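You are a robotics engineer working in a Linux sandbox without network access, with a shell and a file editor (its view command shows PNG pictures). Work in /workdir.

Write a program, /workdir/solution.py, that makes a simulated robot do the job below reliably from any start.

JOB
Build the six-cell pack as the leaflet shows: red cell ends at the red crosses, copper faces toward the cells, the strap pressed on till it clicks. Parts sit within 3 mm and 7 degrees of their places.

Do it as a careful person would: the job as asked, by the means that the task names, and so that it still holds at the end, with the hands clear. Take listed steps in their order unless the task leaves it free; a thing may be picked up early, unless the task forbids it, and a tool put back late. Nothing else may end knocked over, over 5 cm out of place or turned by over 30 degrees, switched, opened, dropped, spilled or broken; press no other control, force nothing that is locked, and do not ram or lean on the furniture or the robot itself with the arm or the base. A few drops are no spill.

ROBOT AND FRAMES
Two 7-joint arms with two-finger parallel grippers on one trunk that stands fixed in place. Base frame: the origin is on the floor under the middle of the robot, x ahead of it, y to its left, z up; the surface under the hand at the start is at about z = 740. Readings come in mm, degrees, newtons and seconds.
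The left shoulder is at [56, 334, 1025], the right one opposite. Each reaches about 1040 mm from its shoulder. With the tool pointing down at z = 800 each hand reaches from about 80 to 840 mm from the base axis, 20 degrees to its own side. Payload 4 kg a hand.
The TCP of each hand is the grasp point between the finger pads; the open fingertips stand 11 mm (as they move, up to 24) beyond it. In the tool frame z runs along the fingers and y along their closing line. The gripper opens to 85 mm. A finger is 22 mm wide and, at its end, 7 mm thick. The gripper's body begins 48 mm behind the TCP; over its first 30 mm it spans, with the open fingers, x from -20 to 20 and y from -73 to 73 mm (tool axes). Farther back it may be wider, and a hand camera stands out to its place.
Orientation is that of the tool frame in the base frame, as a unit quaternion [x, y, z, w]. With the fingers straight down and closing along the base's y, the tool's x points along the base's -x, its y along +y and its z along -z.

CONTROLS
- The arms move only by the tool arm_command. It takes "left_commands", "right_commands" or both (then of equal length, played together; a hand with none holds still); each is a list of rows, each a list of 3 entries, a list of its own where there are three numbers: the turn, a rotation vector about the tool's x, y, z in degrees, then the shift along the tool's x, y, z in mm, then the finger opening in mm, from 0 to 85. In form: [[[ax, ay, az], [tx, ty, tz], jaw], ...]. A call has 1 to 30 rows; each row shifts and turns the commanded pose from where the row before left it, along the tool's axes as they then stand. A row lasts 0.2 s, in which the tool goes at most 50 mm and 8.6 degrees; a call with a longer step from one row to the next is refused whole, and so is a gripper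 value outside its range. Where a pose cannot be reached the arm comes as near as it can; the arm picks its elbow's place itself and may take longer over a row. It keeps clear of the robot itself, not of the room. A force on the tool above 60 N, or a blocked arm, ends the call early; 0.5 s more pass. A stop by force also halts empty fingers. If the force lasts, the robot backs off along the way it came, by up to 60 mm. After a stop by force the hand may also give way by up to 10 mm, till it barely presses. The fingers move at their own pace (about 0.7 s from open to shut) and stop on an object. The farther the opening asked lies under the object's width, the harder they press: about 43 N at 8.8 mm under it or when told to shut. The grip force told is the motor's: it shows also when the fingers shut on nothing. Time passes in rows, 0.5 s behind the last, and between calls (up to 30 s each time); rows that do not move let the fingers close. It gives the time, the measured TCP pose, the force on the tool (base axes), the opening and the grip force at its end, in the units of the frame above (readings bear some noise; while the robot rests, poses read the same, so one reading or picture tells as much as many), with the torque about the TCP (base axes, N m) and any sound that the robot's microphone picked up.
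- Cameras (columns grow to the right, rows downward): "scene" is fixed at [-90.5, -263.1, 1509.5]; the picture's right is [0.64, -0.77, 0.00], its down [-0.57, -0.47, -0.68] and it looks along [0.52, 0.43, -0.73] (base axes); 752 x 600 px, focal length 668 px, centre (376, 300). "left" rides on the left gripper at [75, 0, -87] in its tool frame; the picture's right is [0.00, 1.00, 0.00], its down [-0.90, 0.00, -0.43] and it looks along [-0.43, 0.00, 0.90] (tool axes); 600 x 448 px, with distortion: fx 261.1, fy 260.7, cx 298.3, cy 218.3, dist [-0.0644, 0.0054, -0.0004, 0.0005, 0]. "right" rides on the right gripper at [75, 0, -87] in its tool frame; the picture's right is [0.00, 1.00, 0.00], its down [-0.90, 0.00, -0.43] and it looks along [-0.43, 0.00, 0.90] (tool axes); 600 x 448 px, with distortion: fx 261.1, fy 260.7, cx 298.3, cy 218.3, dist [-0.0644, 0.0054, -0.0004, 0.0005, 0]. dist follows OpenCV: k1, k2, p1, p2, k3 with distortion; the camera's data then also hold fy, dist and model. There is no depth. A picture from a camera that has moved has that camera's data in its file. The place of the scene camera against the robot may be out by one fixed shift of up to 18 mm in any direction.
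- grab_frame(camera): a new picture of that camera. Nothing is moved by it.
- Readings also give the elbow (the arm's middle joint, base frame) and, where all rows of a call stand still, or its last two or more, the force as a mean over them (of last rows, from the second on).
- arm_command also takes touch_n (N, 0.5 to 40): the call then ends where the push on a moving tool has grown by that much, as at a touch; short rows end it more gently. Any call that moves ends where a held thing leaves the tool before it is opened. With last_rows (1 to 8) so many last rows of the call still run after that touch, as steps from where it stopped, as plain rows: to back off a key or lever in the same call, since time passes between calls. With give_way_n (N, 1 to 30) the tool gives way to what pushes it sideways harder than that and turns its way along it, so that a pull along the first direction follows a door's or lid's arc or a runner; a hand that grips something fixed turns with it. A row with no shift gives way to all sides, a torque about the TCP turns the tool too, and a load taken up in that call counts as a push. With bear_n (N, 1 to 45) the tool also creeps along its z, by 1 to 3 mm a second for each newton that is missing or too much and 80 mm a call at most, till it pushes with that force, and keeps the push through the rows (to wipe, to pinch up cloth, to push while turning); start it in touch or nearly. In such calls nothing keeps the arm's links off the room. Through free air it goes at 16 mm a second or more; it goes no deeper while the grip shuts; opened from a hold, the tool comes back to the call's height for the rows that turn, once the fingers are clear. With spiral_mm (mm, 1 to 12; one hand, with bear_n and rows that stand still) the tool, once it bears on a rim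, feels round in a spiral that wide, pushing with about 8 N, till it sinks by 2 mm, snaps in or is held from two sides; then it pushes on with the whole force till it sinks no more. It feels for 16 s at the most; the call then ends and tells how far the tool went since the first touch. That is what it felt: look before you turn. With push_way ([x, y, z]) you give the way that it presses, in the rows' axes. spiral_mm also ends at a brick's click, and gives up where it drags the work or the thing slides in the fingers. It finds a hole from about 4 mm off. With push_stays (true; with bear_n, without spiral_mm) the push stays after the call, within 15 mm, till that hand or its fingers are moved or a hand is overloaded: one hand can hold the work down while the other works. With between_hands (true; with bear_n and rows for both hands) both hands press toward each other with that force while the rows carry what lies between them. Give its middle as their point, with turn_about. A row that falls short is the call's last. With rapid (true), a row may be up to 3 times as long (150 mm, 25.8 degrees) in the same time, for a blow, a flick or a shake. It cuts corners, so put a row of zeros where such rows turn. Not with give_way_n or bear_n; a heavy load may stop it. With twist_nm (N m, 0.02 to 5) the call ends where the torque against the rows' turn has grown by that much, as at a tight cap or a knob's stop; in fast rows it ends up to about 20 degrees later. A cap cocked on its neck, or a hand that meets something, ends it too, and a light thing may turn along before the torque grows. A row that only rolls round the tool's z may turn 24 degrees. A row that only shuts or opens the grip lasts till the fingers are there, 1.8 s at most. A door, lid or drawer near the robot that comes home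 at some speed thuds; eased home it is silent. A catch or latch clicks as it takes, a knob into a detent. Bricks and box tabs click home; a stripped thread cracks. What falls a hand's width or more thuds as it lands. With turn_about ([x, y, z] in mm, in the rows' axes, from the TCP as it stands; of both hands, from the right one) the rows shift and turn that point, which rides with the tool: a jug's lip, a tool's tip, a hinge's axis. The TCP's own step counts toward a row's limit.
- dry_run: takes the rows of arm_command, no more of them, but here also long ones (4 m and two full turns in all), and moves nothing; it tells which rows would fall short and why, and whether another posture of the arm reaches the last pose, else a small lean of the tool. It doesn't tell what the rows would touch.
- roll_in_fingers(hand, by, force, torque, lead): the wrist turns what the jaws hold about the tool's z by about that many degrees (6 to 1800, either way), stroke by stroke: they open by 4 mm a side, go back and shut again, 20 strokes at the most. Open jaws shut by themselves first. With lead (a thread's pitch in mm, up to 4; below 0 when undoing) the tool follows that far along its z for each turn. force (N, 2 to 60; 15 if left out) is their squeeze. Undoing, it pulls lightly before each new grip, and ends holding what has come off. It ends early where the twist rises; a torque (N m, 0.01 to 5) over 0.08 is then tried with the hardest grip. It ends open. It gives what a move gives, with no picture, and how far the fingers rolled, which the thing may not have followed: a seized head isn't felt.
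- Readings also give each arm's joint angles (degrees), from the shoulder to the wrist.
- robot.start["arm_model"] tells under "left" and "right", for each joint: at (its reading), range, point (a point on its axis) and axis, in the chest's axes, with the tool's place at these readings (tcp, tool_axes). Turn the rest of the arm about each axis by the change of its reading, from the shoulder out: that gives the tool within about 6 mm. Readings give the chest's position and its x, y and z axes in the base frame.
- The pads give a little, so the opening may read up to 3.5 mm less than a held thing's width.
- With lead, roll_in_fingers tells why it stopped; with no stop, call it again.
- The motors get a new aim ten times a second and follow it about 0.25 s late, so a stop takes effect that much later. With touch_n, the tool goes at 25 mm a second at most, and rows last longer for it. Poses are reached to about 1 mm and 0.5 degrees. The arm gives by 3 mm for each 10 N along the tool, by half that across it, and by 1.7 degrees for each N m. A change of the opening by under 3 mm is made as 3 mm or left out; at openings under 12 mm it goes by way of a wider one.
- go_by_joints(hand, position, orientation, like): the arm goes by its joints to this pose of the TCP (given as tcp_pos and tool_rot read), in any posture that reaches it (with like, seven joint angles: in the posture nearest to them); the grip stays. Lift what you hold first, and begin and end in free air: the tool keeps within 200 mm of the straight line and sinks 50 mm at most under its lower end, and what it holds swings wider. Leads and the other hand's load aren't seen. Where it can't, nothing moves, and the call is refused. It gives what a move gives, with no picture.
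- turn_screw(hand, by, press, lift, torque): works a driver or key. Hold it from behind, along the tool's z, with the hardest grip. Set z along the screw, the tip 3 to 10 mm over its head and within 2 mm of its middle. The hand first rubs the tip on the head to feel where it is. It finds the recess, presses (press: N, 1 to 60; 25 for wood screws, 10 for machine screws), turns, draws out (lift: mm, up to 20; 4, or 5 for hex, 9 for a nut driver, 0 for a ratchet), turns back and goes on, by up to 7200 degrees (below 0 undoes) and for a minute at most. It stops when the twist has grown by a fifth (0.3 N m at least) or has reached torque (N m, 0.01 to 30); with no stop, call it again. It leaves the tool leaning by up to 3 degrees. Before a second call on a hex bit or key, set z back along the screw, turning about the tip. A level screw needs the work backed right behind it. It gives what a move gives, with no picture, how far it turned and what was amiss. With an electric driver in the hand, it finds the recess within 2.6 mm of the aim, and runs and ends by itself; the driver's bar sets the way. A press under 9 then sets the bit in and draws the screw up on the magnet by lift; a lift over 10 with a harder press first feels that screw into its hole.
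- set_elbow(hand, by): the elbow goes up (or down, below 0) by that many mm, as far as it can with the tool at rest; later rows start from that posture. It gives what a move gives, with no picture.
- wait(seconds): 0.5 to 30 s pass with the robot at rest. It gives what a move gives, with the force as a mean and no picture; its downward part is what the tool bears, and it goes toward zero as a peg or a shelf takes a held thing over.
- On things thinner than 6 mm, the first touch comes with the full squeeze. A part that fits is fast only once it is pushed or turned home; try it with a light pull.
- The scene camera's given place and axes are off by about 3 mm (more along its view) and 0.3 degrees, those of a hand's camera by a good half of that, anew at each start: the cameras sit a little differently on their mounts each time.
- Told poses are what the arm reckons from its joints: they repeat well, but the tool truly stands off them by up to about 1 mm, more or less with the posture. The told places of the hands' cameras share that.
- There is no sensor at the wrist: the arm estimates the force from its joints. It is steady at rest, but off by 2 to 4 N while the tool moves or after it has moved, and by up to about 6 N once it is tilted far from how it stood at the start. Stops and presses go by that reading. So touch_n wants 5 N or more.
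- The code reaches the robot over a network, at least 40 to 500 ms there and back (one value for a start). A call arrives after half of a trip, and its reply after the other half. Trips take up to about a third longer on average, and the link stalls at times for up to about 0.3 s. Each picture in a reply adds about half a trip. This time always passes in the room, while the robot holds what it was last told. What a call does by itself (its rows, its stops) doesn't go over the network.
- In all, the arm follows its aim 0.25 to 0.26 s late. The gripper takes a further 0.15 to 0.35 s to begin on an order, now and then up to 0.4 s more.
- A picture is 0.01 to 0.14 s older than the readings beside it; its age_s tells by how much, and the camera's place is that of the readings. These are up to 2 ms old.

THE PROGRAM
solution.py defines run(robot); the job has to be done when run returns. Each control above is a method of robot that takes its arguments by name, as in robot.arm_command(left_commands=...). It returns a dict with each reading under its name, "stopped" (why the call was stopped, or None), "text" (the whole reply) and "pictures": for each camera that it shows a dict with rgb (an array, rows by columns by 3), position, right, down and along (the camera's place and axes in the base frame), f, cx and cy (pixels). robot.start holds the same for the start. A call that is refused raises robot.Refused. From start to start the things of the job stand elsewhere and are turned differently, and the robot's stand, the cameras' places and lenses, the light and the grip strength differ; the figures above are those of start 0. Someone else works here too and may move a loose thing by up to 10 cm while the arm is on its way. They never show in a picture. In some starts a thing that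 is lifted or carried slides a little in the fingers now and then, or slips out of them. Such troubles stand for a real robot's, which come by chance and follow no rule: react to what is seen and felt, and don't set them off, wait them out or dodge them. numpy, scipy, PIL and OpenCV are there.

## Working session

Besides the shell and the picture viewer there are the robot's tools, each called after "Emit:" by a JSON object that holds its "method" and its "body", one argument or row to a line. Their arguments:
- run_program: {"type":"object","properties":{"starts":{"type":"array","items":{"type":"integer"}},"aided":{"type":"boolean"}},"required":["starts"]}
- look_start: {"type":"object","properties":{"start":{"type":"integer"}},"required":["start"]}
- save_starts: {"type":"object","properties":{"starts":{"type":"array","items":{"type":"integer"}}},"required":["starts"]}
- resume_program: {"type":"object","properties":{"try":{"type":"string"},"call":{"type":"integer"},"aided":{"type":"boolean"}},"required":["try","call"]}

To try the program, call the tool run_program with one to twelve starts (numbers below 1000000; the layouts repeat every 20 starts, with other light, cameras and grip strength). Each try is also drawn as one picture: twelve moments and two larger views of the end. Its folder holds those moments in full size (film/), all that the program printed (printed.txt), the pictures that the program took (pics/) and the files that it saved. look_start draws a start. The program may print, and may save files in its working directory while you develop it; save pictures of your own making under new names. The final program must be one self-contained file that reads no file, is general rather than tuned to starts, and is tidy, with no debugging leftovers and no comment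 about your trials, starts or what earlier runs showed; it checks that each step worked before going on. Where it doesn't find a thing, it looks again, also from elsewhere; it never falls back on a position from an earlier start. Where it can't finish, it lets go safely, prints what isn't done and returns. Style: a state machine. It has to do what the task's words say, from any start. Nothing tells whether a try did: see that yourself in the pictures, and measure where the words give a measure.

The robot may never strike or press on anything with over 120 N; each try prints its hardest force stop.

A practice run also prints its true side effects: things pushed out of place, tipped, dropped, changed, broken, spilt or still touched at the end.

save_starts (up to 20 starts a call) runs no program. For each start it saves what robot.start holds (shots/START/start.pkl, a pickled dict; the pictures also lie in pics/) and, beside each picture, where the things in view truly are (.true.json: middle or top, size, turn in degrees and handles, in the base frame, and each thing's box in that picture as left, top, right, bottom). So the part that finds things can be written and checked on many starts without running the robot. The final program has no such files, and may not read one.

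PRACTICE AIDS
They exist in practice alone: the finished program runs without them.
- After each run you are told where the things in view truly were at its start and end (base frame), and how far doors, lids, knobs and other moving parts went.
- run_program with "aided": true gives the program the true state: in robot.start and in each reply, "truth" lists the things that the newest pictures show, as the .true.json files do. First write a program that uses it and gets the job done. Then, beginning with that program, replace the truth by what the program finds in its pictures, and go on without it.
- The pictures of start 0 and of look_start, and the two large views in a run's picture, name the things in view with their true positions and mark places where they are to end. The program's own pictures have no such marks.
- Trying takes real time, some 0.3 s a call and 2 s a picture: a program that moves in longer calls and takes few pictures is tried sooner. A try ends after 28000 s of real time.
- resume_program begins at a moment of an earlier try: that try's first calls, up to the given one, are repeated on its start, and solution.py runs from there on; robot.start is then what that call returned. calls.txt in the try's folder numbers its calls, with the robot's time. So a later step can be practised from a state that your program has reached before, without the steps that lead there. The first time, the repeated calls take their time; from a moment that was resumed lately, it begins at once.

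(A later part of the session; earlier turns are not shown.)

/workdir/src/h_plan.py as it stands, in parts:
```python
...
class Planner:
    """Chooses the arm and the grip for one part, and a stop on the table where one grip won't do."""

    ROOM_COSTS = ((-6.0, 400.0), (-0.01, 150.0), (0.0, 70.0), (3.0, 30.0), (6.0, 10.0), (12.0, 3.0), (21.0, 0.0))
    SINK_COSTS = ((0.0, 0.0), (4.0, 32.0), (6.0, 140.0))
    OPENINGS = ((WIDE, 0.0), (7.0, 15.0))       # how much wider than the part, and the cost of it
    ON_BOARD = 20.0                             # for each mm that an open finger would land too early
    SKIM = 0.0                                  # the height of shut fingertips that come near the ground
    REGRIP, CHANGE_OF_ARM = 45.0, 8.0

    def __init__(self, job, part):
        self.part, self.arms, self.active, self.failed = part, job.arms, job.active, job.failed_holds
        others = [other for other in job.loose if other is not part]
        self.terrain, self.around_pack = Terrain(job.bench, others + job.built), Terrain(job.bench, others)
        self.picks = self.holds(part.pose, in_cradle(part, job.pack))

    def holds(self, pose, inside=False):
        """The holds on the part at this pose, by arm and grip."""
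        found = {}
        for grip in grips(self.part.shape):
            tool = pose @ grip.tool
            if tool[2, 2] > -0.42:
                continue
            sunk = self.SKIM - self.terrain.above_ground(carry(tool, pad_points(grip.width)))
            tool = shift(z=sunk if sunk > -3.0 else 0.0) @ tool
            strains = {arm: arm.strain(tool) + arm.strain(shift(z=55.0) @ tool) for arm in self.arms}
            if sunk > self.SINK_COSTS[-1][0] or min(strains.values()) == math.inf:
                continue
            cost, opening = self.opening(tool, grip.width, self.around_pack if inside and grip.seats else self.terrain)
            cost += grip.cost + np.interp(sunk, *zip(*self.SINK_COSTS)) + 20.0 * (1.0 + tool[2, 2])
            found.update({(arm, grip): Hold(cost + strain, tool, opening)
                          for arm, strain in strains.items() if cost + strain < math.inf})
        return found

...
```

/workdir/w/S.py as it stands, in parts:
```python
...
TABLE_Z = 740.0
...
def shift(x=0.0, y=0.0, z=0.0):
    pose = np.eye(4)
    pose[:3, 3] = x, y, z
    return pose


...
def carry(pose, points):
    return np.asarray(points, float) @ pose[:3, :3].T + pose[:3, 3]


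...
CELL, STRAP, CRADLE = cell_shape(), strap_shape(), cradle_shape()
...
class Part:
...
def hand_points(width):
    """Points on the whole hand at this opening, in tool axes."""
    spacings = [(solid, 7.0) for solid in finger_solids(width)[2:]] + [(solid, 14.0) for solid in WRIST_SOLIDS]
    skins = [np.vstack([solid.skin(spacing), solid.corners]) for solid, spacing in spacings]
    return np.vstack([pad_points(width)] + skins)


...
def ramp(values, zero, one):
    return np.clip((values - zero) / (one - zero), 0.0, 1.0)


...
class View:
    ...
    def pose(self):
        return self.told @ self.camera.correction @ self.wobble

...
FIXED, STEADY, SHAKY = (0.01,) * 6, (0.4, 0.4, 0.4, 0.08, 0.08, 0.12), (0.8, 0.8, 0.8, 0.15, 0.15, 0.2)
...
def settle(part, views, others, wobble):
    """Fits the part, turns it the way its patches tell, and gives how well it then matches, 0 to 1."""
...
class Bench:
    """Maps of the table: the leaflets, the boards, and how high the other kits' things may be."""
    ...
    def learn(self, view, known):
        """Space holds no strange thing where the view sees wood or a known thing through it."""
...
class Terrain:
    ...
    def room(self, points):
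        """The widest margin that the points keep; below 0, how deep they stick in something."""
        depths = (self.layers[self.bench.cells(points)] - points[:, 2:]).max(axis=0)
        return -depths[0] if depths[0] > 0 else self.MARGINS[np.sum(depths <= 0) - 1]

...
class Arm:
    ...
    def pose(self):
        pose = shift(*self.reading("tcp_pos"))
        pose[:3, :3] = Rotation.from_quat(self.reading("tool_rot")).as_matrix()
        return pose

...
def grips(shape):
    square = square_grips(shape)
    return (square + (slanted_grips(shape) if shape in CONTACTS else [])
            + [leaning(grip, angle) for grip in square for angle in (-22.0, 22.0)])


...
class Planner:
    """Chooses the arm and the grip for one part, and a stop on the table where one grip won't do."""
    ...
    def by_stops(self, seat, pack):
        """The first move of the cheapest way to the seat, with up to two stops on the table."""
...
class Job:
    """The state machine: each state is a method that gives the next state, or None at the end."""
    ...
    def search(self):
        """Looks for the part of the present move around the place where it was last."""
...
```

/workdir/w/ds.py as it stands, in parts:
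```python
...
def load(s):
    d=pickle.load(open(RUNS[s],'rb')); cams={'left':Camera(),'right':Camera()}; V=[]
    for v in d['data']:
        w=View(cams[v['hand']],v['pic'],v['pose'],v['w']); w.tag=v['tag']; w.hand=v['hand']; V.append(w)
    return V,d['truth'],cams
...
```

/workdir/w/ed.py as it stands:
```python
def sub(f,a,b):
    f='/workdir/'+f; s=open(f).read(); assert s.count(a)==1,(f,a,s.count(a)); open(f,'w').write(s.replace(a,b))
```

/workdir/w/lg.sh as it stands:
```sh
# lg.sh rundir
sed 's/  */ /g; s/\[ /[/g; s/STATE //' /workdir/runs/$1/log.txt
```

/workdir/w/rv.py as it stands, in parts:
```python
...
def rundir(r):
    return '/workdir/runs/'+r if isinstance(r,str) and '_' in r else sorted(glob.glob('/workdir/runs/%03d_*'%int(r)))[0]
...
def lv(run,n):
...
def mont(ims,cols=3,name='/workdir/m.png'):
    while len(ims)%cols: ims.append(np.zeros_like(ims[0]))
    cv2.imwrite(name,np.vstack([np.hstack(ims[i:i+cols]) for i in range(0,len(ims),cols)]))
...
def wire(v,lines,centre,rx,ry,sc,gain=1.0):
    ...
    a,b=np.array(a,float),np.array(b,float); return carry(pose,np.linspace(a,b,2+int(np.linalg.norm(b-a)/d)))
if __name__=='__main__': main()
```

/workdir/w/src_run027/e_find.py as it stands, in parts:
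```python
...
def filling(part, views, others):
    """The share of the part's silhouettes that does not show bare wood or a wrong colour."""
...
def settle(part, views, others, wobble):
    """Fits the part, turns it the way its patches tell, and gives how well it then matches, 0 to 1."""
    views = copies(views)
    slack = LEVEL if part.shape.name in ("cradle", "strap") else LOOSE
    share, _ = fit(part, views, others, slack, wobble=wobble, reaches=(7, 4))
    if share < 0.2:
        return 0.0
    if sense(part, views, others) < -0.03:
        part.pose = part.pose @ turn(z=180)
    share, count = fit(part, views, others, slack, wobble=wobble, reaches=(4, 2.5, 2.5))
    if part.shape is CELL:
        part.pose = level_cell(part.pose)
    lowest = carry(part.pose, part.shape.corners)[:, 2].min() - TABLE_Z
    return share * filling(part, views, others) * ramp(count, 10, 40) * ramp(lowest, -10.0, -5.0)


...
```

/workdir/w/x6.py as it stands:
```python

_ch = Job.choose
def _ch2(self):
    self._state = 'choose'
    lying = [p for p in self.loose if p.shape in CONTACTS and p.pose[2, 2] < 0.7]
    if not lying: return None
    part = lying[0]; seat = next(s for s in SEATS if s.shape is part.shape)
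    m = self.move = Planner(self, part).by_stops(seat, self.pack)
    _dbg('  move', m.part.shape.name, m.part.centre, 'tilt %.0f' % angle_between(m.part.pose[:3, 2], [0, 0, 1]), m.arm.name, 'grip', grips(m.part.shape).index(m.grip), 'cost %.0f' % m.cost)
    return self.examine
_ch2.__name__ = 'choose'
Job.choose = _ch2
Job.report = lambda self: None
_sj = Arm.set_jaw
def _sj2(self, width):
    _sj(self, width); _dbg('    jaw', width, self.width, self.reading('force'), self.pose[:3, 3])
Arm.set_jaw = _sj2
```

Emit:
{"method": "run_program", "body": {
  "starts": [900,160,60],
  "aided": true
}}

```text
start 900: the program ran to its end; ended at 336 s after 174 calls; force stops 0; side effects: none; picture: runs/035_start900/film.png
truly, at the start (base frame, mm): green cell middle [420.0, 109.0, 759.0], turned -90.0 degrees; green cell middle [420.0, 63.0, 759.0], turned -90.0 degrees; green cell middle [419.0, 17.0, 759.0], turned -90.0 degrees; green cell middle [419.0, -29.0, 759.0], turned -90.0 degrees; green cell middle [419.0, -75.0, 759.0], turned -90.0 degrees; green cell middle [419.0, -117.0, 759.0], turned -90.0 degrees; cell link middle [292.0, 211.0, 758.0], turned -133.0 degrees; cell link middle [504.0, 136.0, 745.0], turned 37.0 degrees; cell link middle [280.0, 93.0, 758.0], turned 68.0 degrees; cell link middle [649.0, 251.0, 758.0], turned 158.0 degrees; cell link middle [267.0, -73.0, 758.0], turned 144.0 degrees; red terminal middle [274.0, -199.0, 759.0], turned 94.0 degrees; black terminal middle [235.0, 105.0, 759.0], turned 70.0 degrees; cell strap middle [340.0, 1.0, 749.0], turned -81.0 degrees; leaflet middle [728.0, 595.0, 873.0], turned -90.0 degrees; short red damper stay middle [550.0, 347.0, 767.0], turned -90.0 degrees
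truly, at the end (base frame, mm): green cell middle [420.0, 109.0, 759.0], turned -90.0 degrees; green cell middle [420.0, 63.0, 759.0], turned -90.0 degrees; green cell middle [419.0, 17.0, 759.0], turned -90.0 degrees; green cell middle [419.0, -29.0, 759.0], turned -90.0 degrees; green cell middle [419.0, -75.0, 759.0], turned -90.0 degrees; green cell middle [419.0, -117.0, 759.0], turned -90.0 degrees; cell link middle [292.0, 211.0, 758.0], turned -133.0 degrees; cell link middle [519.0, -308.0, 758.0], turned 180.0 degrees; cell link middle [280.0, 93.0, 758.0], turned 68.0 degrees; cell link middle [649.0, 251.0, 758.0], turned 158.0 degrees; cell link middle [267.0, -73.0, 758.0], turned 144.0 degrees; red terminal middle [274.0, -199.0, 759.0], turned 94.0 degrees; black terminal middle [235.0, 105.0, 759.0], turned 70.0 degrees; cell strap middle [340.0, 1.0, 749.0], turned -81.0 degrees; reflector middle [428.0, -330.0, 746.0], turned -90.0 degrees; terminal board middle [462.0, -205.0, 746.0], turned -90.0 degrees
grasp: the fingers missed the link
[ 335.5 c57] end pictures 34 troubles 1 steps 15

start 160: the program ran to its end; ended at 439 s after 262 calls; force stops 0; side effects: none; picture: runs/035_start160/film.png
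truly, at the start (base frame, mm): green cell middle [420.0, 109.0, 759.0], turned -90.0 degrees; green cell middle [420.0, 63.0, 759.0], turned -90.0 degrees; green cell middle [420.0, 17.0, 759.0], turned -90.0 degrees; green cell middle [419.0, -29.0, 759.0], turned -90.0 degrees; green cell middle [419.0, -75.0, 759.0], turned -90.0 degrees; green cell middle [419.0, -118.0, 759.0], turned -90.0 degrees; cell link middle [292.0, 211.0, 758.0], turned -134.0 degrees; cell link middle [504.0, 136.0, 745.0], turned 37.0 degrees; cell link middle [280.0, 93.0, 758.0], turned 68.0 degrees; cell link middle [649.0, 251.0, 758.0], turned 158.0 degrees; cell link middle [267.0, -73.0, 758.0], turned 144.0 degrees; red terminal middle [274.0, -199.0, 759.0], turned 94.0 degrees; black terminal middle [235.0, 105.0, 759.0], turned 70.0 degrees; cell strap middle [340.0, 0.0, 749.0], turned -81.0 degrees; tall blue damper stay middle [550.0, 291.0, 774.0], turned -90.0 degrees; short red damper stay middle [550.0, 347.0, 767.0], turned -90.0 degrees
truly, at the end (base frame, mm): green cell middle [420.0, 109.0, 759.0], turned -90.0 degrees; green cell middle [420.0, 63.0, 759.0], turned -90.0 degrees; green cell middle [420.0, 17.0, 759.0], turned -90.0 degrees; green cell middle [419.0, -29.0, 759.0], turned -90.0 degrees; green cell middle [419.0, -75.0, 759.0], turned -90.0 degrees; green cell middle [419.0, -118.0, 759.0], turned -90.0 degrees; cell link middle [292.0, 211.0, 758.0], turned -134.0 degrees; cell link middle [516.0, -313.0, 758.0], turned -180.0 degrees; cell link middle [280.0, 93.0, 758.0], turned 68.0 degrees; cell link middle [649.0, 251.0, 758.0], turned 158.0 degrees; cell link middle [267.0, -73.0, 758.0], turned 144.0 degrees; red terminal middle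 [274.0, -199.0, 759.0], turned 94.0 degrees; black terminal middle [235.0, 105.0, 759.0], turned 70.0 degrees; cell strap middle [340.0, 0.0, 749.0], turned -81.0 degrees; reflector middle [428.0, -330.0, 746.0], turned -90.0 degrees; terminal board middle [462.0, -205.0, 746.0], turned -90.0 degrees
grasp: the fingers missed the link
grasp: the fingers came down on something
[ 439.1 c89] end pictures 48 troubles 2 steps 30

start 60: the program ran to its end; ended at 369 s after 229 calls; force stops 0; side effects: none; picture: runs/035_start60/film.png
truly, at the start (base frame, mm): green cell middle [420.0, 109.0, 759.0], turned -90.0 degrees; green cell middle [420.0, 63.0, 759.0], turned -90.0 degrees; green cell middle [420.0, 17.0, 759.0], turned -90.0 degrees; green cell middle [419.0, -29.0, 759.0], turned -90.0 degrees; green cell middle [419.0, -75.0, 759.0], turned -90.0 degrees; green cell middle [419.0, -118.0, 759.0], turned -90.0 degrees; cell link middle [292.0, 211.0, 758.0], turned -134.0 degrees; cell link middle [504.0, 136.0, 745.0], turned 37.0 degrees; cell link middle [280.0, 93.0, 758.0], turned 68.0 degrees; cell link middle [649.0, 251.0, 758.0], turned 158.0 degrees; cell link middle [267.0, -73.0, 758.0], turned 144.0 degrees; red terminal middle [274.0, -199.0, 759.0], turned 94.0 degrees; black terminal middle [235.0, 105.0, 759.0], turned 70.0 degrees; cell strap middle [340.0, 0.0, 749.0], turned -81.0 degrees; leaflet middle [710.0, -45.0, 873.0], turned -98.0 degrees; cell cradle middle [512.0, -10.0, 759.0], turned -90.0 degrees
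truly, at the end (base frame, mm): green cell middle [420.0, 109.0, 759.0], turned -90.0 degrees; green cell middle [420.0, 63.0, 759.0], turned -90.0 degrees; green cell middle [420.0, 17.0, 759.0], turned -90.0 degrees; green cell middle [419.0, -29.0, 759.0], turned -90.0 degrees; green cell middle [419.0, -75.0, 759.0], turned -90.0 degrees; green cell middle [419.0, -118.0, 759.0], turned -90.0 degrees; cell link middle [292.0, 211.0, 758.0], turned -134.0 degrees; cell link middle [517.0, -313.0, 758.0], turned 180.0 degrees; cell link middle [280.0, 93.0, 758.0], turned 68.0 degrees; cell link middle [649.0, 251.0, 758.0], turned 158.0 degrees; cell link middle [267.0, -73.0, 758.0], turned 144.0 degrees; red terminal middle [274.0, -199.0, 759.0], turned 94.0 degrees; black terminal middle [235.0, 105.0, 759.0], turned 70.0 degrees; cell strap middle [340.0, 0.0, 749.0], turned -81.0 degrees; reflector middle [428.0, -330.0, 746.0], turned -90.0 degrees; terminal board middle [462.0, -205.0, 746.0], turned -90.0 degrees
grasp: the fingers missed the link
examine: no way for the left hand
[ 369.2 c73] end pictures 42 troubles 2 steps 25
```

```bash
cd /workdir/w; for r in 900 160 60; do echo == $r; bash lg.sh 035_start$r | awk '/ move /,0' | grep "move\|settle\|feel\|jaw\|TROUBLE\|stopped\|find\|route" | cut -c1-140 | head -22; done; python - <<'E'
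from rv import *
run='035_start900'
fs=sorted(glob.glob(rundir(run)+'/v*.pkl')); ns=[int(f[-7:-4]) for f in fs if pickle.load(open(f,'rb'))['state']=='examine']
ims=[]
for n in ns[:4]:
    v=lv(run,n); ims.append(wire(v,[],v.part.centre,130,110,2))
mont(ims,4)
E
```

```text
== 900
[194.9] move link [503.71 136.05 746.81] tilt 92 right grip 40 cost 148
[229.5] settle link 0.90 sense 1.95 at [504.1 135.9 745.9] d [0.4 -0.2 -0.9] [-4.4 0.5 0. ] tilt 95.1
[236.2] feel off [0.2 0.4 0.4] Fz 2 w 65.2
[238.5] jaw 0.0 0.0 [3.1, 0.1, 6.3] [501.2 143. 773.4]
[242.5] jaw 65.0 64.8 [2.6, -0.4, 0.4] [501.1 143.1 773.6]
[242.5] TROUBLE grasp the fingers missed the link
[248.1] jaw 85.0 84.7 [1.1, 1.0, -1.0] [500.4 141.2 818.7]
[263.5] settle cell 0.91 sense 1.34 at [419.3 108.6 759.7] d [0.8 -0.1 -1.7] [0.1 -8.4 -1.1] tilt 2.7
[263.5] settle cell 0.91 sense 1.29 at [419. 62.6 759.8] d [0.6 -0.3 0.5] [0. -7.2 0.4] tilt 1.2
[263.5] find link [('0.86', [518, 115, 747])]
[263.5] move link [517.59 115.15 746.8 ] tilt 88 left grip 40 cost 88
[290.2] settle link 0.87 sense 1.90 at [516.6 116.1 746.3] d [-1. 0.9 -0.5] [-2.3 -1.8 -1.2] tilt 90.6
[297.1] feel off [-0. 0.1 -0.2] Fz 0 w 65.2
[299.1] jaw 0.0 50.0 [-2.0, -1.2, 0.6] [514.8 121.1 767.1]
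[324.6] stopped: touch [] w 49.6 F [-0.6, -2.8, 0.3]
[329.2] feel off [0.8 -0.2 10.8] Fz -0 w 49.6
[330.7] jaw 65.0 65.5 [-0.5, -2.7, -0.9] [518.1 -288.4 767.5]
== 160
[168.7] move link [504.05 135.38 747.95] tilt 92 right grip 21 cost 137
[200.0] settle link 0.97 sense 1.26 at [505.5 136.1 748. ] d [1.4 0.7 0. ] [-3.7 -0.2 -0.7] tilt 95.1
[205.8] feel off [0.2 -0. -0.3] Fz -1 w 38.4
[207.5] jaw 0.0 0.0 [-4.8, -0.9, 4.1] [526. 146.6 775.1]
[210.4] jaw 38.7 38.8 [-1.7, 0.2, 1.2] [526.8 145.6 773.2]
[210.4] TROUBLE grasp the fingers missed the link
[216.0] jaw 85.0 85.2 [-2.4, -0.1, -1.7] [526.2 145.5 823.1]
[230.2] settle cell 0.90 sense 1.33 at [419.7 108.5 759.8] d [0.7 -0.1 -0.3] [0.1 -8. -0.9] tilt 2.3
[230.2] settle cell 0.89 sense 1.28 at [419.5 62.5 760. ] d [1.3 -0.1 -0.5] [0. -3.9 0.6] tilt 2.3
[230.2] find link [('0.92', [512, 121, 746])]
[230.2] move link [511.85 121.36 746.45] tilt 95 left grip 40 cost 119
[255.0] settle link 0.94 sense 2.17 at [510.5 123.4 746.1] d [-1.3 2. -0.3] [-2.9 -1.6 -0.4] tilt 97.9
[255.0] move link [510.54 123.4 746.11] tilt 98 left grip 20 cost 143
[276.4] settle link 0.94 sense 1.66 at [511. 121.9 747.2] d [0.5 -1.5 1.1] [0.6 -0.4 -0.2] tilt 97.5
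[280.2] stopped: touch [] w 39.2 F [-1.3, 0.8, 3.1]
[283.7] feel off [0.1 -0.2 3.8] Fz 2 w 39.2
[283.7] TROUBLE grasp the fingers came down on something
[289.1] jaw 85.0 84.8 [-0.6, 1.5, 0.6] [532.2 130.7 822.9]
[299.8] settle cell 0.94 sense 1.33 at [419.6 108.8 760.3] d [-0.1 0.3 0.5] [-0. 0.1 0.2] tilt 2.2
[299.8] settle cell 0.92 sense 1.27 at [419.5 62.6 760.1] d [-0. 0.1 0.1] [-0. 0.6 -0.1] tilt 1.7
[299.8] find link [('0.85', [510, 122, 749])]
[299.8] move link [510.06 121.77 749.48] tilt 94 right grip 40 cost 113
== 60
[160.1] move link [503.67 135.22 747.68] tilt 92 right grip 40 cost 123
[193.5] settle link 0.91 sense 1.96 at [503.7 136.3 745.8] d [0. 1. -1.9] [-4.5 -0.6 -0.3] tilt 95.8
[198.9] feel off [0.4 0.6 -0.3] Fz 2 w 65.1
[200.8] jaw 0.0 0.0 [1.6, 1.0, 5.1] [500. 143.8 772.7]
[204.2] jaw 65.0 65.5 [1.5, -0.3, -1.7] [499.7 143.9 772.9]
[204.2] TROUBLE grasp the fingers missed the link
[208.9] jaw 85.0 85.0 [1.8, -0.5, -1.2] [499.6 142.5 818.2]
[221.1] settle cell 0.87 sense 1.30 at [418.9 62.5 760.5] d [0.6 0.2 -2.2] [0.1 -8.8 0.6] tilt 2.4
[221.1] settle cell 0.87 sense 1.35 at [418.9 108.4 760. ] d [0.5 0.1 0.2] [0.1 -7.9 -1. ] tilt 2.1
[221.1] find link [('0.90', [513, 117, 749])]
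[221.1] move link [513.47 117.01 748.88] tilt 99 right grip 18 cost 138
[234.5] settle link 0.77 sense 1.41 at [515. 118. 746.2] d [1.6 1. -2.6] [-1.7 1.4 -0.4] tilt 100.8
[234.5] move link [515.03 117.98 746.24] tilt 101 left grip 41 cost 149
[254.0] settle link 0.96 sense 0.99 at [515.3 117.7 748.5] d [0.3 -0.2 2.3] [-2.2 -4.9 1.9] tilt 103.4
[260.2] feel off [0.1 0.2 0.4] Fz 0 w 65.1
[262.2] jaw 0.0 50.0 [-0.1, 1.8, 0.4] [513.8 126.9 767.9]
[272.5] stopped: touch [] w 50.0 F [-0.8, 2.6, -0.6]
[276.1] feel off [0.1 -0.4 10.4] Fz -1 w 50.0
[277.4] jaw 65.0 65.5 [-0.6, 2.1, -1.2] [280.4 -285.6 770.3]
[281.3] move link [277. -291. 745.37] tilt 96 left grip 40 cost 71
[281.3] route room -inf left [280.2 -285.6 815.3] [351.17 -302.54 847.89]
[281.3] TROUBLE examine no way for the left hand
```

View /workdir/m.png

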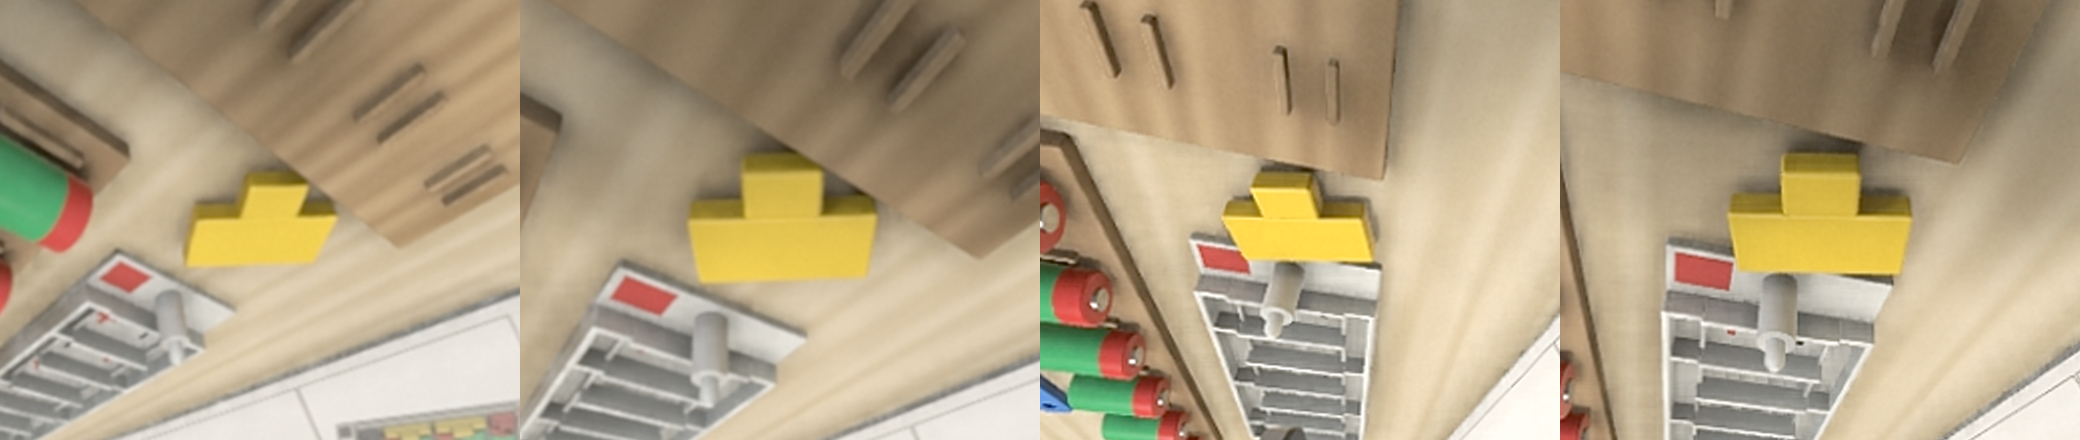

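```bash
cd /workdir/w; cat > t29.py <<'E'
from rv import *
import sys
class R:
    Refused=Exception
def job(run,n):
    r=R(); r.start=pickle.load(open('/workdir/shots/%s/start.pkl'%run.split('start')[1],'rb'))
    j=Job(r); vs=[lv(run,k) for k in range(1,n+1)]
    last={v.d['hand']:v.d['corr'] for v in vs}
    for v in vs: v.camera.correction=last[v.d['hand']]
    j.bench=Bench(vs[:14]); first=next(v for v in vs if v.d['state']=='examine')
    for v in vs[:14]: j.bench.learn(v,first.loose+[Part(CRADLE,first.d['pack'])])
    for v in vs[14:]:
        if v.d['state']=='examine': j.bench.learn(v,v.loose+[Part(CRADLE,v.d['pack'])]+[Part(s.shape,v.d['pack']@s.pose) for s in v.filled])
    v=vs[-1]; j.pack=Part(CRADLE,v.d['pack']); j.filled=v.filled; j.loose=v.loose
    j.active=next(a for a in j.arms if a.name==v.d['hand'])
    return j,vs
if __name__=='__main__':
    j,vs=job(sys.argv[1],int(sys.argv[2])); v=vs[-1]
    part=min(j.loose,key=lambda p:np.linalg.norm(p.centre-v.part.centre))
    print(settle(part,vs[-2:],[o for o in j.known if o is not part],STEADY),part.centre,carry(part.pose,part.shape.corners)[:,2].min())
    part.pose=shift(z=TABLE_Z-carry(part.pose,part.shape.corners)[:,2].min())@part.pose
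    P=Planner(j,part)
    G=grips(part.shape)
    for (a,g),h in sorted(P.picks.items(),key=lambda kv:kv[1].cost)[:14]:
        print(a.name,G.index(g),'w',g.width,'cost %.0f'%h.cost,'raised %.1f'%(h.tool-part.pose@g.tool)[2,3],h.opening,h.tool[:3,3].round(),'room',P.terrain.room(carry(h.tool,hand_points(h.opening))))
    m=P.by_stops(next(s for s in j.empty if s.shape is part.shape),j.pack); print('best',m.arm.name,G.index(m.grip),m.cost)
E
python t29.py 034_start900 73
```

```text
0.8828728795051575 [503.94004413 136.22912355 746.08874058] 740.438993487893
left 74 w 50.0 cost 46 raised -0.6 65.0 [509. 130. 767.] room 6.0
right 73 w 50.0 cost 54 raised -0.6 65.0 [509. 130. 767.] room 6.0
right 74 w 50.0 cost 54 raised -0.6 65.0 [509. 130. 767.] room 6.0
left 73 w 50.0 cost 56 raised -0.6 65.0 [509. 130. 767.] room 6.0
left 89 w 23.7 cost 62 raised -2.5 30.7 [493. 123. 768.] room 6.0
left 90 w 23.7 cost 62 raised -2.5 30.7 [493. 123. 768.] room 6.0
right 40 w 50.0 cost 69 raised 2.7 65.0 [500. 142. 769.] room 12.0
right 41 w 50.0 cost 69 raised 2.7 65.0 [500. 142. 769.] room 12.0
left 22 w 23.7 cost 76 raised -2.5 38.7 [488. 119. 765.] room 0.0
left 23 w 23.7 cost 76 raised -2.5 38.7 [488. 119. 765.] room 0.0
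right 23 w 23.7 cost 77 raised -2.5 38.7 [488. 119. 765.] room 0.0
right 22 w 23.7 cost 95 raised -2.5 38.7 [488. 119. 765.] room 0.0
left 88 w 23.7 cost 96 raised -2.7 30.7 [483. 116. 768.] room 3.0
left 91 w 23.7 cost 96 raised -2.7 30.7 [483. 116. 768.] room 3.0
best right 40 134.69242588355777
```

```bash
cd /workdir/w; python - <<'E'
from ed import sub
sub('src/e_find.py','''    return share * filling(part, views, others) * ramp(count, 10, 40) * ramp(lowest, -10.0, -5.0)
''','''    match = share * filling(part, views, others) * ramp(count, 10, 40) * ramp(lowest, -10.0, -5.0)
    if part.pose[2, 2] < 0.7 and abs(lowest) < 3.5:
        part.pose = shift(z=-lowest) @ part.pose        # a lying part rests on the table
    return match
''')
sub('src/h_plan.py','''            tool = shift(z=sunk if sunk > -3.0 else 0.0) @ tool
''','''            tool = shift(z=sunk if sunk > -3.0 else 0.0) @ tool
            sunk *= 1.0 if tool[2, 2] < -0.9 else 2.0       # slanted pads bite only with a corner
''')
sub('src/h_plan.py','SKIM = 0.0 ','SKIM = 0.3 ')
E
cd ..; bash build.sh w/dev.py w/x6.py; cd w; python t29.py 034_start900 73 | tail -8; bash lg.sh 035_start60 | awk '/281.3\] move/,0' | grep -v "view\|truth" | cut -c1-150 | head; bash lg.sh 035_start60 | grep view | tail -12 | cut -c1-100
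```

```text
left 23 w 23.7 cost 76 raised -2.2 38.7 [488. 119. 766.] room 0.0
right 23 w 23.7 cost 77 raised -2.2 38.7 [488. 119. 766.] room 0.0
right 22 w 23.7 cost 95 raised -2.2 38.7 [488. 119. 766.] room 0.0
left 88 w 23.7 cost 96 raised -2.4 30.7 [483. 116. 768.] room 3.0
left 91 w 23.7 cost 96 raised -2.4 30.7 [483. 116. 768.] room 3.0
right 79 w 36.0 cost 140 raised 4.8 51.0 [499. 135. 773.] room 12.0
right 76 w 36.0 cost 140 raised 4.8 51.0 [499. 135. 773.] room 12.0
best right 23 199.4717960089124
[281.3] move link [277. -291. 745.37] tilt 96 left grip 40 cost 71
[281.3] examine
[281.3] route room -inf left [280.2 -285.6 815.3] [351.17 -302.54 847.89]
[281.3] TROUBLE examine no way for the left hand
[281.3] recover
[288.5] jaw 85.0 85.0 [1.1, 1.5, -1.1] [279.9 -286. 865.1]
[288.5] search
[322.1] settle red terminal 0.99 sense 0.66 at [274. -199. 759.6] d [0. 0.3 -0. ] [1.4 -0.3 0.4] tilt 0.5
[322.1] find link [('0.95', [277, -292, 746]), ('0.53', [432, -477, 746]), ('0.33', [361, -485, 747])]
[322.1] move link [277. -291.67 746.44] tilt 98 right grip 40 cost 74
[221.1] view 31 right [434. 136. 910.] yaw 0 q 33 52 108
[231.4] view 32 right [441. 154. 851.] yaw -86 q 47 59 30
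[234.5] view 33 right [513. 124. 825.] yaw -86 q 42 64 37
[250.9] view 34 left [447. 102. 849.] yaw -266 q -7 39 144
[254.0] view 35 left [514. 142. 824.] yaw -266 q -9 46 140
[270.8] view 36 left [280. -284. 801.] yaw 60 q 47 55 111
[304.9] view 37 right [267. -375. 910.] yaw 0 q -17 -1 -167
[317.7] view 38 right [267. -205. 910.] yaw -0 q 7 4 147
[322.1] view 39 right [242. -230. 910.] yaw -60 q 6 -1 93
[332.1] view 40 right [231. -232. 852.] yaw -121 q 35 38 -3
[335.2] view 41 right [273. -298. 826.] yaw -121 q 26 41 3
[358.2] view 42 right [516. -291. 798.] yaw -270 q 41 60 -143
```

Emit:
{"method": "run_program", "body": {
  "starts": [900,160,60,962,163,950],
  "aided": true
}}

```text
start 900: the program ran to its end; ended at 330 s after 178 calls; force stops 0; side effects: none; picture: runs/036_start900/film.png
truly, at the start (base frame, mm): green cell middle [420.0, 109.0, 759.0], turned -90.0 degrees; green cell middle [420.0, 63.0, 759.0], turned -90.0 degrees; green cell middle [419.0, 17.0, 759.0], turned -90.0 degrees; green cell middle [419.0, -29.0, 759.0], turned -90.0 degrees; green cell middle [419.0, -75.0, 759.0], turned -90.0 degrees; green cell middle [419.0, -117.0, 759.0], turned -90.0 degrees; cell link middle [292.0, 211.0, 758.0], turned -133.0 degrees; cell link middle [504.0, 136.0, 745.0], turned 37.0 degrees; cell link middle [280.0, 93.0, 758.0], turned 68.0 degrees; cell link middle [649.0, 251.0, 758.0], turned 158.0 degrees; cell link middle [267.0, -73.0, 758.0], turned 144.0 degrees; red terminal middle [274.0, -199.0, 759.0], turned 94.0 degrees; black terminal middle [235.0, 105.0, 759.0], turned 70.0 degrees; cell strap middle [340.0, 1.0, 749.0], turned -81.0 degrees; leaflet middle [728.0, 595.0, 873.0], turned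 -90.0 degrees; short red damper stay middle [550.0, 347.0, 767.0], turned -90.0 degrees
truly, at the end (base frame, mm): green cell middle [420.0, 109.0, 759.0], turned -90.0 degrees; green cell middle [420.0, 63.0, 759.0], turned -90.0 degrees; green cell middle [419.0, 17.0, 759.0], turned -90.0 degrees; green cell middle [419.0, -29.0, 759.0], turned -90.0 degrees; green cell middle [419.0, -75.0, 759.0], turned -90.0 degrees; green cell middle [419.0, -117.0, 759.0], turned -90.0 degrees; cell link middle [292.0, 211.0, 758.0], turned -133.0 degrees; cell link middle [517.0, -312.0, 758.0], turned -180.0 degrees; cell link middle [280.0, 93.0, 758.0], turned 68.0 degrees; cell link middle [649.0, 251.0, 758.0], turned 158.0 degrees; cell link middle [267.0, -73.0, 758.0], turned 144.0 degrees; red terminal middle [274.0, -199.0, 759.0], turned 94.0 degrees; black terminal middle [235.0, 105.0, 759.0], turned 70.0 degrees; cell strap middle [340.0, 1.0, 749.0], turned -81.0 degrees; reflector middle [428.0, -330.0, 746.0], turned -90.0 degrees; terminal board middle [462.0, -205.0, 746.0], turned -90.0 degrees
[ 329.6 c53] end pictures 34 troubles 0 steps 16

start 160: the program ran to its end; ended at 287 s after 176 calls; force stops 0; side effects: none; picture: runs/036_start160/film.png
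truly, at the start (base frame, mm): green cell middle [420.0, 109.0, 759.0], turned -90.0 degrees; green cell middle [420.0, 63.0, 759.0], turned -90.0 degrees; green cell middle [420.0, 17.0, 759.0], turned -90.0 degrees; green cell middle [419.0, -29.0, 759.0], turned -90.0 degrees; green cell middle [419.0, -75.0, 759.0], turned -90.0 degrees; green cell middle [419.0, -118.0, 759.0], turned -90.0 degrees; cell link middle [292.0, 211.0, 758.0], turned -134.0 degrees; cell link middle [504.0, 136.0, 745.0], turned 37.0 degrees; cell link middle [280.0, 93.0, 758.0], turned 68.0 degrees; cell link middle [649.0, 251.0, 758.0], turned 158.0 degrees; cell link middle [267.0, -73.0, 758.0], turned 144.0 degrees; red terminal middle [274.0, -199.0, 759.0], turned 94.0 degrees; black terminal middle [235.0, 105.0, 759.0], turned 70.0 degrees; cell strap middle [340.0, 0.0, 749.0], turned -81.0 degrees; tall blue damper stay middle [550.0, 291.0, 774.0], turned -90.0 degrees; short red damper stay middle [550.0, 347.0, 767.0], turned -90.0 degrees
truly, at the end (base frame, mm): green cell middle [420.0, 109.0, 759.0], turned -90.0 degrees; green cell middle [420.0, 63.0, 759.0], turned -90.0 degrees; green cell middle [420.0, 17.0, 759.0], turned -90.0 degrees; green cell middle [419.0, -29.0, 759.0], turned -90.0 degrees; green cell middle [419.0, -75.0, 759.0], turned -90.0 degrees; green cell middle [419.0, -118.0, 759.0], turned -90.0 degrees; cell link middle [292.0, 211.0, 758.0], turned -134.0 degrees; cell link middle [517.0, -309.0, 758.0], turned -180.0 degrees; cell link middle [280.0, 93.0, 758.0], turned 68.0 degrees; cell link middle [649.0, 251.0, 758.0], turned 158.0 degrees; cell link middle [267.0, -73.0, 758.0], turned 144.0 degrees; red terminal middle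 [274.0, -199.0, 759.0], turned 94.0 degrees; black terminal middle [235.0, 105.0, 759.0], turned 70.0 degrees; cell strap middle [340.0, 0.0, 749.0], turned -81.0 degrees; reflector middle [428.0, -330.0, 746.0], turned -90.0 degrees; terminal board middle [462.0, -205.0, 746.0], turned -90.0 degrees
[ 287.1 c61] end pictures 34 troubles 0 steps 16

start 60: the program ran to its end; ended at 272 s after 177 calls; force stops 0; side effects: none; picture: runs/036_start60/film.png
truly, at the start (base frame, mm): green cell middle [420.0, 109.0, 759.0], turned -90.0 degrees; green cell middle [420.0, 63.0, 759.0], turned -90.0 degrees; green cell middle [420.0, 17.0, 759.0], turned -90.0 degrees; green cell middle [419.0, -29.0, 759.0], turned -90.0 degrees; green cell middle [419.0, -75.0, 759.0], turned -90.0 degrees; green cell middle [419.0, -118.0, 759.0], turned -90.0 degrees; cell link middle [292.0, 211.0, 758.0], turned -134.0 degrees; cell link middle [504.0, 136.0, 745.0], turned 37.0 degrees; cell link middle [280.0, 93.0, 758.0], turned 68.0 degrees; cell link middle [649.0, 251.0, 758.0], turned 158.0 degrees; cell link middle [267.0, -73.0, 758.0], turned 144.0 degrees; red terminal middle [274.0, -199.0, 759.0], turned 94.0 degrees; black terminal middle [235.0, 105.0, 759.0], turned 70.0 degrees; cell strap middle [340.0, 0.0, 749.0], turned -81.0 degrees; leaflet middle [710.0, -45.0, 873.0], turned -98.0 degrees; cell cradle middle [512.0, -10.0, 759.0], turned -90.0 degrees
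truly, at the end (base frame, mm): green cell middle [420.0, 109.0, 759.0], turned -90.0 degrees; green cell middle [420.0, 63.0, 759.0], turned -90.0 degrees; green cell middle [420.0, 17.0, 759.0], turned -90.0 degrees; green cell middle [419.0, -29.0, 759.0], turned -90.0 degrees; green cell middle [419.0, -75.0, 759.0], turned -90.0 degrees; green cell middle [419.0, -118.0, 759.0], turned -90.0 degrees; cell link middle [292.0, 211.0, 758.0], turned -134.0 degrees; cell link middle [517.0, -313.0, 758.0], turned 180.0 degrees; cell link middle [280.0, 93.0, 758.0], turned 68.0 degrees; cell link middle [649.0, 251.0, 758.0], turned 158.0 degrees; cell link middle [267.0, -73.0, 758.0], turned 144.0 degrees; red terminal middle [274.0, -199.0, 759.0], turned 94.0 degrees; black terminal middle [235.0, 105.0, 759.0], turned 70.0 degrees; cell strap middle [340.0, 0.0, 749.0], turned -81.0 degrees; reflector middle [428.0, -330.0, 746.0], turned -90.0 degrees; terminal board middle [462.0, -205.0, 746.0], turned -90.0 degrees
[ 271.9 c59] end pictures 34 troubles 0 steps 16

start 962: the program ran to its end; ended at 353 s after 216 calls; force stops 0; side effects: none; picture: runs/036_start962/film.png
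truly, at the start (base frame, mm): green cell middle [401.0, 93.0, 759.0], turned -92.0 degrees; green cell middle [399.0, 47.0, 759.0], turned -92.0 degrees; green cell middle [398.0, 1.0, 759.0], turned -92.0 degrees; green cell middle [396.0, -45.0, 759.0], turned -92.0 degrees; green cell middle [395.0, -91.0, 759.0], turned -92.0 degrees; green cell middle [393.0, -133.0, 759.0], turned -92.0 degrees; cell link middle [293.0, 175.0, 758.0], turned -9.0 degrees; cell link middle [479.0, 135.0, 758.0], turned -175.0 degrees; cell link middle [369.0, 209.0, 758.0], turned -82.0 degrees; cell link middle [569.0, 123.0, 745.0], turned -145.0 degrees; cell link middle [488.0, -277.0, 758.0], turned -33.0 degrees; red terminal middle [575.0, -38.0, 759.0], turned 31.0 degrees; black terminal middle [251.0, -6.0, 759.0], turned -38.0 degrees; cell strap middle [326.0, -22.0, 749.0], turned 94.0 degrees; tall blue damper stay middle [550.0, 291.0, 774.0], turned -90.0 degrees; short red damper stay middle [550.0, 347.0, 767.0], turned -90.0 degrees
truly, at the end (base frame, mm): green cell middle [399.0, 47.0, 759.0], turned -92.0 degrees; green cell middle [398.0, 1.0, 759.0], turned -92.0 degrees; green cell middle [396.0, -45.0, 759.0], turned -92.0 degrees; green cell middle [395.0, -91.0, 759.0], turned -92.0 degrees; green cell middle [393.0, -133.0, 759.0], turned -92.0 degrees; cell link middle [293.0, 175.0, 758.0], turned -9.0 degrees; cell link middle [369.0, 209.0, 758.0], turned -82.0 degrees; cell link middle [296.0, -238.0, 758.0], turned 120.0 degrees; cell link middle [488.0, -277.0, 758.0], turned -33.0 degrees; red terminal middle [575.0, -38.0, 759.0], turned 31.0 degrees; black terminal middle [251.0, -6.0, 759.0], turned -38.0 degrees; cell strap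 middle [326.0, -22.0, 749.0], turned 94.0 degrees; reflector middle [358.0, -335.0, 746.0], turned -90.0 degrees; terminal board middle [462.0, -205.0, 746.0], turned -90.0 degrees; reflector middle [428.0, -330.0, 746.0], turned -90.0 degrees; reflector middle [358.0, -407.0, 746.0], turned -90.0 degrees
[ 353.1 c56] end pictures 37 troubles 0 steps 20

start 163: the program ran to its end; ended at 404 s after 217 calls; force stops 0; side effects: none; picture: runs/036_start163/film.png
truly, at the start (base frame, mm): green cell middle [421.0, -7.0, 759.0], turned -88.0 degrees; green cell middle [422.0, -53.0, 759.0], turned -88.0 degrees; green cell middle [424.0, -99.0, 759.0], turned -88.0 degrees; green cell middle [425.0, -145.0, 759.0], turned -88.0 degrees; green cell middle [427.0, -191.0, 759.0], turned -88.0 degrees; green cell middle [428.0, -233.0, 759.0], turned -88.0 degrees; cell link middle [377.0, 121.0, 766.0], turned -78.0 degrees; cell link middle [469.0, 43.0, 758.0], turned -178.0 degrees; cell link middle [483.0, 91.0, 766.0], turned -92.0 degrees; cell link middle [590.0, 77.0, 745.0], turned -101.0 degrees; cell link middle [601.0, -203.0, 758.0], turned 117.0 degrees; red terminal middle [305.0, 49.0, 759.0], turned -157.0 degrees; black terminal middle [351.0, -18.0, 759.0], turned 65.0 degrees; cell strap middle [290.0, -117.0, 749.0], turned 90.0 degrees; short red damper stay middle [550.0, 247.0, 767.0], turned -90.0 degrees; tall blue damper stay middle [550.0, 191.0, 774.0], turned -90.0 degrees
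truly, at the end (base frame, mm): green cell middle [421.0, -7.0, 759.0], turned -88.0 degrees; green cell middle [422.0, -53.0, 759.0], turned -88.0 degrees; green cell middle [424.0, -99.0, 759.0], turned -88.0 degrees; green cell middle [425.0, -145.0, 759.0], turned -88.0 degrees; green cell middle [427.0, -191.0, 759.0], turned -88.0 degrees; green cell middle [428.0, -233.0, 759.0], turned -88.0 degrees; cell link middle [377.0, 121.0, 766.0], turned -78.0 degrees; cell link middle [469.0, 43.0, 758.0], turned -178.0 degrees; cell link middle [483.0, 91.0, 766.0], turned -92.0 degrees; cell link middle [257.0, 174.0, 745.0], turned 61.0 degrees; red terminal middle [305.0, 49.0, 759.0], turned -157.0 degrees; black terminal middle [351.0, -18.0, 759.0], turned 65.0 degrees; cell strap middle [290.0, -117.0, 749.0], turned 90.0 degrees; strap thumb nut middle [390.0, 189.0, 754.0], turned -90.0 degrees; steering servo middle [318.0, 263.0, 762.0], turned -90.0 degrees; strap thumb nut middle [390.0, 249.0, 754.0], turned -90.0 degrees
set_down: the part left the fingers
examine: no way for the left hand
[ 403.9 c66] end pictures 39 troubles 2 steps 22

start 950: the program ran to its end; ended at 295 s after 171 calls; force stops 0; side effects: none; picture: runs/036_start950/film.png
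truly, at the start (base frame, mm): green cell middle [442.0, 50.0, 759.0], turned -92.0 degrees; green cell middle [441.0, 4.0, 759.0], turned -92.0 degrees; green cell middle [439.0, -42.0, 759.0], turned -92.0 degrees; green cell middle [437.0, -88.0, 759.0], turned -92.0 degrees; green cell middle [435.0, -134.0, 759.0], turned -92.0 degrees; green cell middle [433.0, -176.0, 759.0], turned -92.0 degrees; cell link middle [297.0, -197.0, 758.0], turned 179.0 degrees; cell link middle [313.0, -60.0, 758.0], turned -106.0 degrees; cell link middle [453.0, 156.0, 766.0], turned -169.0 degrees; cell link middle [572.0, 176.0, 747.0], turned -54.0 degrees; cell link middle [326.0, -237.0, 758.0], turned -31.0 degrees; red terminal middle [489.0, -327.0, 759.0], turned 109.0 degrees; black terminal middle [561.0, -193.0, 759.0], turned 115.0 degrees; cell strap middle [368.0, -35.0, 749.0], turned -89.0 degrees; terminal board middle [512.0, -255.0, 746.0], turned -90.0 degrees; link board middle [510.0, 126.0, 746.0], turned -96.0 degrees
truly, at the end (base frame, mm): cell link middle [297.0, -197.0, 758.0], turned 179.0 degrees; cell link middle [313.0, -60.0, 758.0], turned -106.0 degrees; cell link middle [453.0, 156.0, 766.0], turned -169.0 degrees; cell link middle [340.0, 172.0, 758.0], turned 0.0 degrees; cell link middle [326.0, -237.0, 758.0], turned -31.0 degrees; red terminal middle [489.0, -327.0, 759.0], turned 109.0 degrees; cell strap middle [368.0, -35.0, 749.0], turned -89.0 degrees; strap thumb nut middle [440.0, 239.0, 754.0], turned -90.0 degrees; steering servo middle [368.0, 313.0, 762.0], turned -90.0 degrees; body post middle [488.0, 239.0, 778.0], turned -90.0 degrees; link board middle [510.0, 126.0, 746.0], turned -96.0 degrees; strap thumb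 nut middle [440.0, 299.0, 754.0], turned -90.0 degrees; body post middle [488.0, 299.0, 778.0], turned -90.0 degrees; aerial tube middle [536.0, 239.0, 797.0], turned -90.0 degrees; pin board middle [522.0, 267.0, 748.0], turned -90.0 degrees; servo horn middle [527.0, 299.0, 756.0], turned -90.0 degrees
[ 294.4 c49] end pictures 32 troubles 0 steps 14
```

```bash
cd /workdir/w; bash lg.sh 036_start163 | awk '/ move /,0' | grep -v "truth$\|jaw" | cut -c1-160 | head -70
```

```text
[165.0] move link [589.71 76.62 745.89] tilt 96 left grip 22 cost 192
[165.0] examine
[201.2] view 27 left [525. 132. 851.] yaw -100 q 33 43 -92
[201.2] truth l link 590 77 745 y-101 t96;
[204.6] view 28 left [588. 85. 826.] yaw -100 q 32 54 -96
[204.6] truth l link 590 77 745 y-101 t96;
[204.6] settle link 0.96 sense 1.00 at [590.4 77.5 746. ] d [0.7 0.9 0.1] [-0.9 1.5 -0.2] tilt 97.7
[204.6] grasp
[211.0] feel off [-0. -0.2 0.4] Fz -0 w 39.2
[215.3] set_down
[222.8] stopped: stopped in row 14 (left hand): the held thing left the tool; the commanded pose is now the measured one [] w 0.0 F [0.2, 0.1, 0.2]
[226.2] TROUBLE set_down the part left the fingers
[226.2] recover
[229.8] search
[246.9] view 29 right [285. -411. 910.] yaw 0 q -8 2 -159
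[260.2] view 30 right [285. -241. 911.] yaw 0 q 5 4 157
[272.0] view 31 right [260. -387. 910.] yaw 60 q -14 -2 -104
[272.0] find link [('0.89', [295, -324, 746])]
[272.0] move link [295.33 -323.6 745.57] tilt 94 left grip 37 cost 94
[272.0] examine
[294.6] view 32 left [228. -302. 847.] yaw 63 q 46 53 147
[294.6] truth l link 296 -323 745 y-27 t96;
[298.0] view 33 left [306. -302. 821.] yaw 63 q 42 60 139
[298.0] truth l link 296 -323 745 y-27 t96;
[298.0] settle link 0.89 sense 1.20 at [296.2 -323.9 747.1] d [0.9 -0.3 1.5] [-7.1 3.5 0. ] tilt 101.4
[298.0] move link [296.18 -323.94 747.1 ] tilt 101 left grip 40 cost 145
[298.0] examine
[298.0] route room -inf left [305.5 -302.3 820.8] [246.58 -266.43 851.72]
[298.0] TROUBLE examine no way for the left hand
[298.0] recover
[307.5] search
[324.5] view 34 right [287. -410. 910.] yaw 0 q -3 2 -159
[337.7] view 35 right [286. -239. 910.] yaw -0 q 8 4 156
[349.5] view 36 right [261. -384. 909.] yaw 60 q -10 -2 -105
[349.5] find link [('0.94', [295, -324, 746])]
[349.5] move link [295.39 -323.66 745.54] tilt 93 left grip 37 cost 94
[349.5] examine
[367.6] view 37 left [228. -302. 845.] yaw 63 q 47 54 145
[367.6] truth l link 296 -323 745 y-27 t96;
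[371.0] view 38 left [307. -302. 820.] yaw 63 q 43 60 138
[371.0] truth l link 296 -323 745 y-27 t96;
[371.0] settle link 0.91 sense 1.24 at [296.7 -323.1 747.6] d [1.3 0.6 2. ] [11.1 -6.4 0.7] tilt 80.6
[371.0] grasp
[377.2] feel off [0.4 -0.4 -0.6] Fz 0 w 65.1
[381.9] set_down
[392.1] view 39 left [298. 150. 801.] yaw -210 q 46 47 9
[392.1] truth l link 281 160 792 y61 t15;
[392.1] held link True first 0.85 47 best 0.85 of 1 at [280.7 159.2 791.7] dtool [0.1 0.4 2.3] [-0. -0. -0.1]
[394.1] stopped: touch [] w 50.0 F [-0.6, 0.9, 0.0]
[398.2] feel off [-0.3 -0. 6.1] Fz 0 w 50.0
```

```bash
cd /workdir/w; python - <<'E'
import glob,re,collections
import numpy as np
R=[]
for f in sorted(glob.glob('/workdir/runs/0[123]*_*/log.txt')):
    if int(f.split('/')[3][:3])<17: continue
    prior=None; st=''; tr=None
    for l in open(f):
        if 'STATE' in l: st=l.split()[-1]
        m=re.search(r'move (link|\w+ terminal|cell|strap) \[.*tilt (\d+) (\w+) grip (\d+)',l)
        if m: prior=(m.group(1),int(m.group(2)),int(m.group(4))); tr=None
        m=re.search(r'(l link|rminal) (\S+) (\S+) (\S+) y(\S+) t(\d+);',l)
        if m: tr=[float(x) for x in m.groups()[1:]]
        m=re.search(r'settle (link|\w+ terminal) ([\d.]+) .* at \[(.*?)\].* tilt ([\d.]+)',l)
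        if m and st=='examine' and tr and tr[4]>60 and float(m.group(2))>0.62:
            c=np.array(m.group(3).split(),float)
            R.append((f.split('/')[3],prior[0],prior[2],tr[2],tr[4],prior[1],float(m.group(4)),*(c-tr[:3])))
a=np.array([r[3:] for r in R])
print(len(R),collections.Counter((int(r[3]),int(r[4])) for r in R))
for name,e in (('prior',a[:,2]-a[:,1]),('fit',a[:,3]-a[:,1]),('mean',(a[:,2]+a[:,3])/2-a[:,1])): print(name,'sd %.1f'%e.std(),np.sort(e)[[0,1,2,3,-4,-3,-2,-1]].round())
print('pos',a[:,4:].mean(0),a[:,4:].std(0))
for r in R:
    if abs(r[6]-r[4])>4.5: print(*r[:7],np.round(r[7:],1))
E
```

```text
129 Counter({(745, 96): 76, (746, 90): 17, (745, 95): 15, (747, 99): 9, (747, 98): 4, (750, 76): 3, (749, 98): 2, (749, 77): 1, (752, 88): 1, (757, 87): 1})
prior sd 2.3 [-6. -6. -6. -6.  3.  5.  6.  7.]
fit sd 2.6 [-15. -13.  -7.  -6.   5.   6.   7.   7.]
mean sd 1.9 [-9. -7. -4. -4.  4.  4.  5.  6.]
pos [-0.04883721  0.10697674  1.18062016] [0.73885689 0.66614546 0.82987601]
017_start47 link 4 750.0 76.0 77 82.2 [-0.4  0.   0.3]
017_start47 link 18 745.0 96.0 95 88.6 [-0.3  0.4  2. ]
022_start60 link 15 745.0 95.0 96 89.5 [ 0.6 -0.5  2.1]
026_start145 link 28 746.0 90.0 89 76.7 [-0.4 -0.7  3.4]
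035_start60 link 18 745.0 96.0 99 100.8 [0.  1.  1.2]
035_start60 link 41 745.0 96.0 101 103.4 [0.3 0.7 3.5]
036_start163 link 37 745.0 96.0 94 101.4 [ 0.2 -0.9  2.1]
036_start163 link 37 745.0 96.0 93 80.6 [ 0.7 -0.1  2.6]
036_start962 link 37 745.0 96.0 96 103.3 [ 1.1 -0.5  2.6]
```

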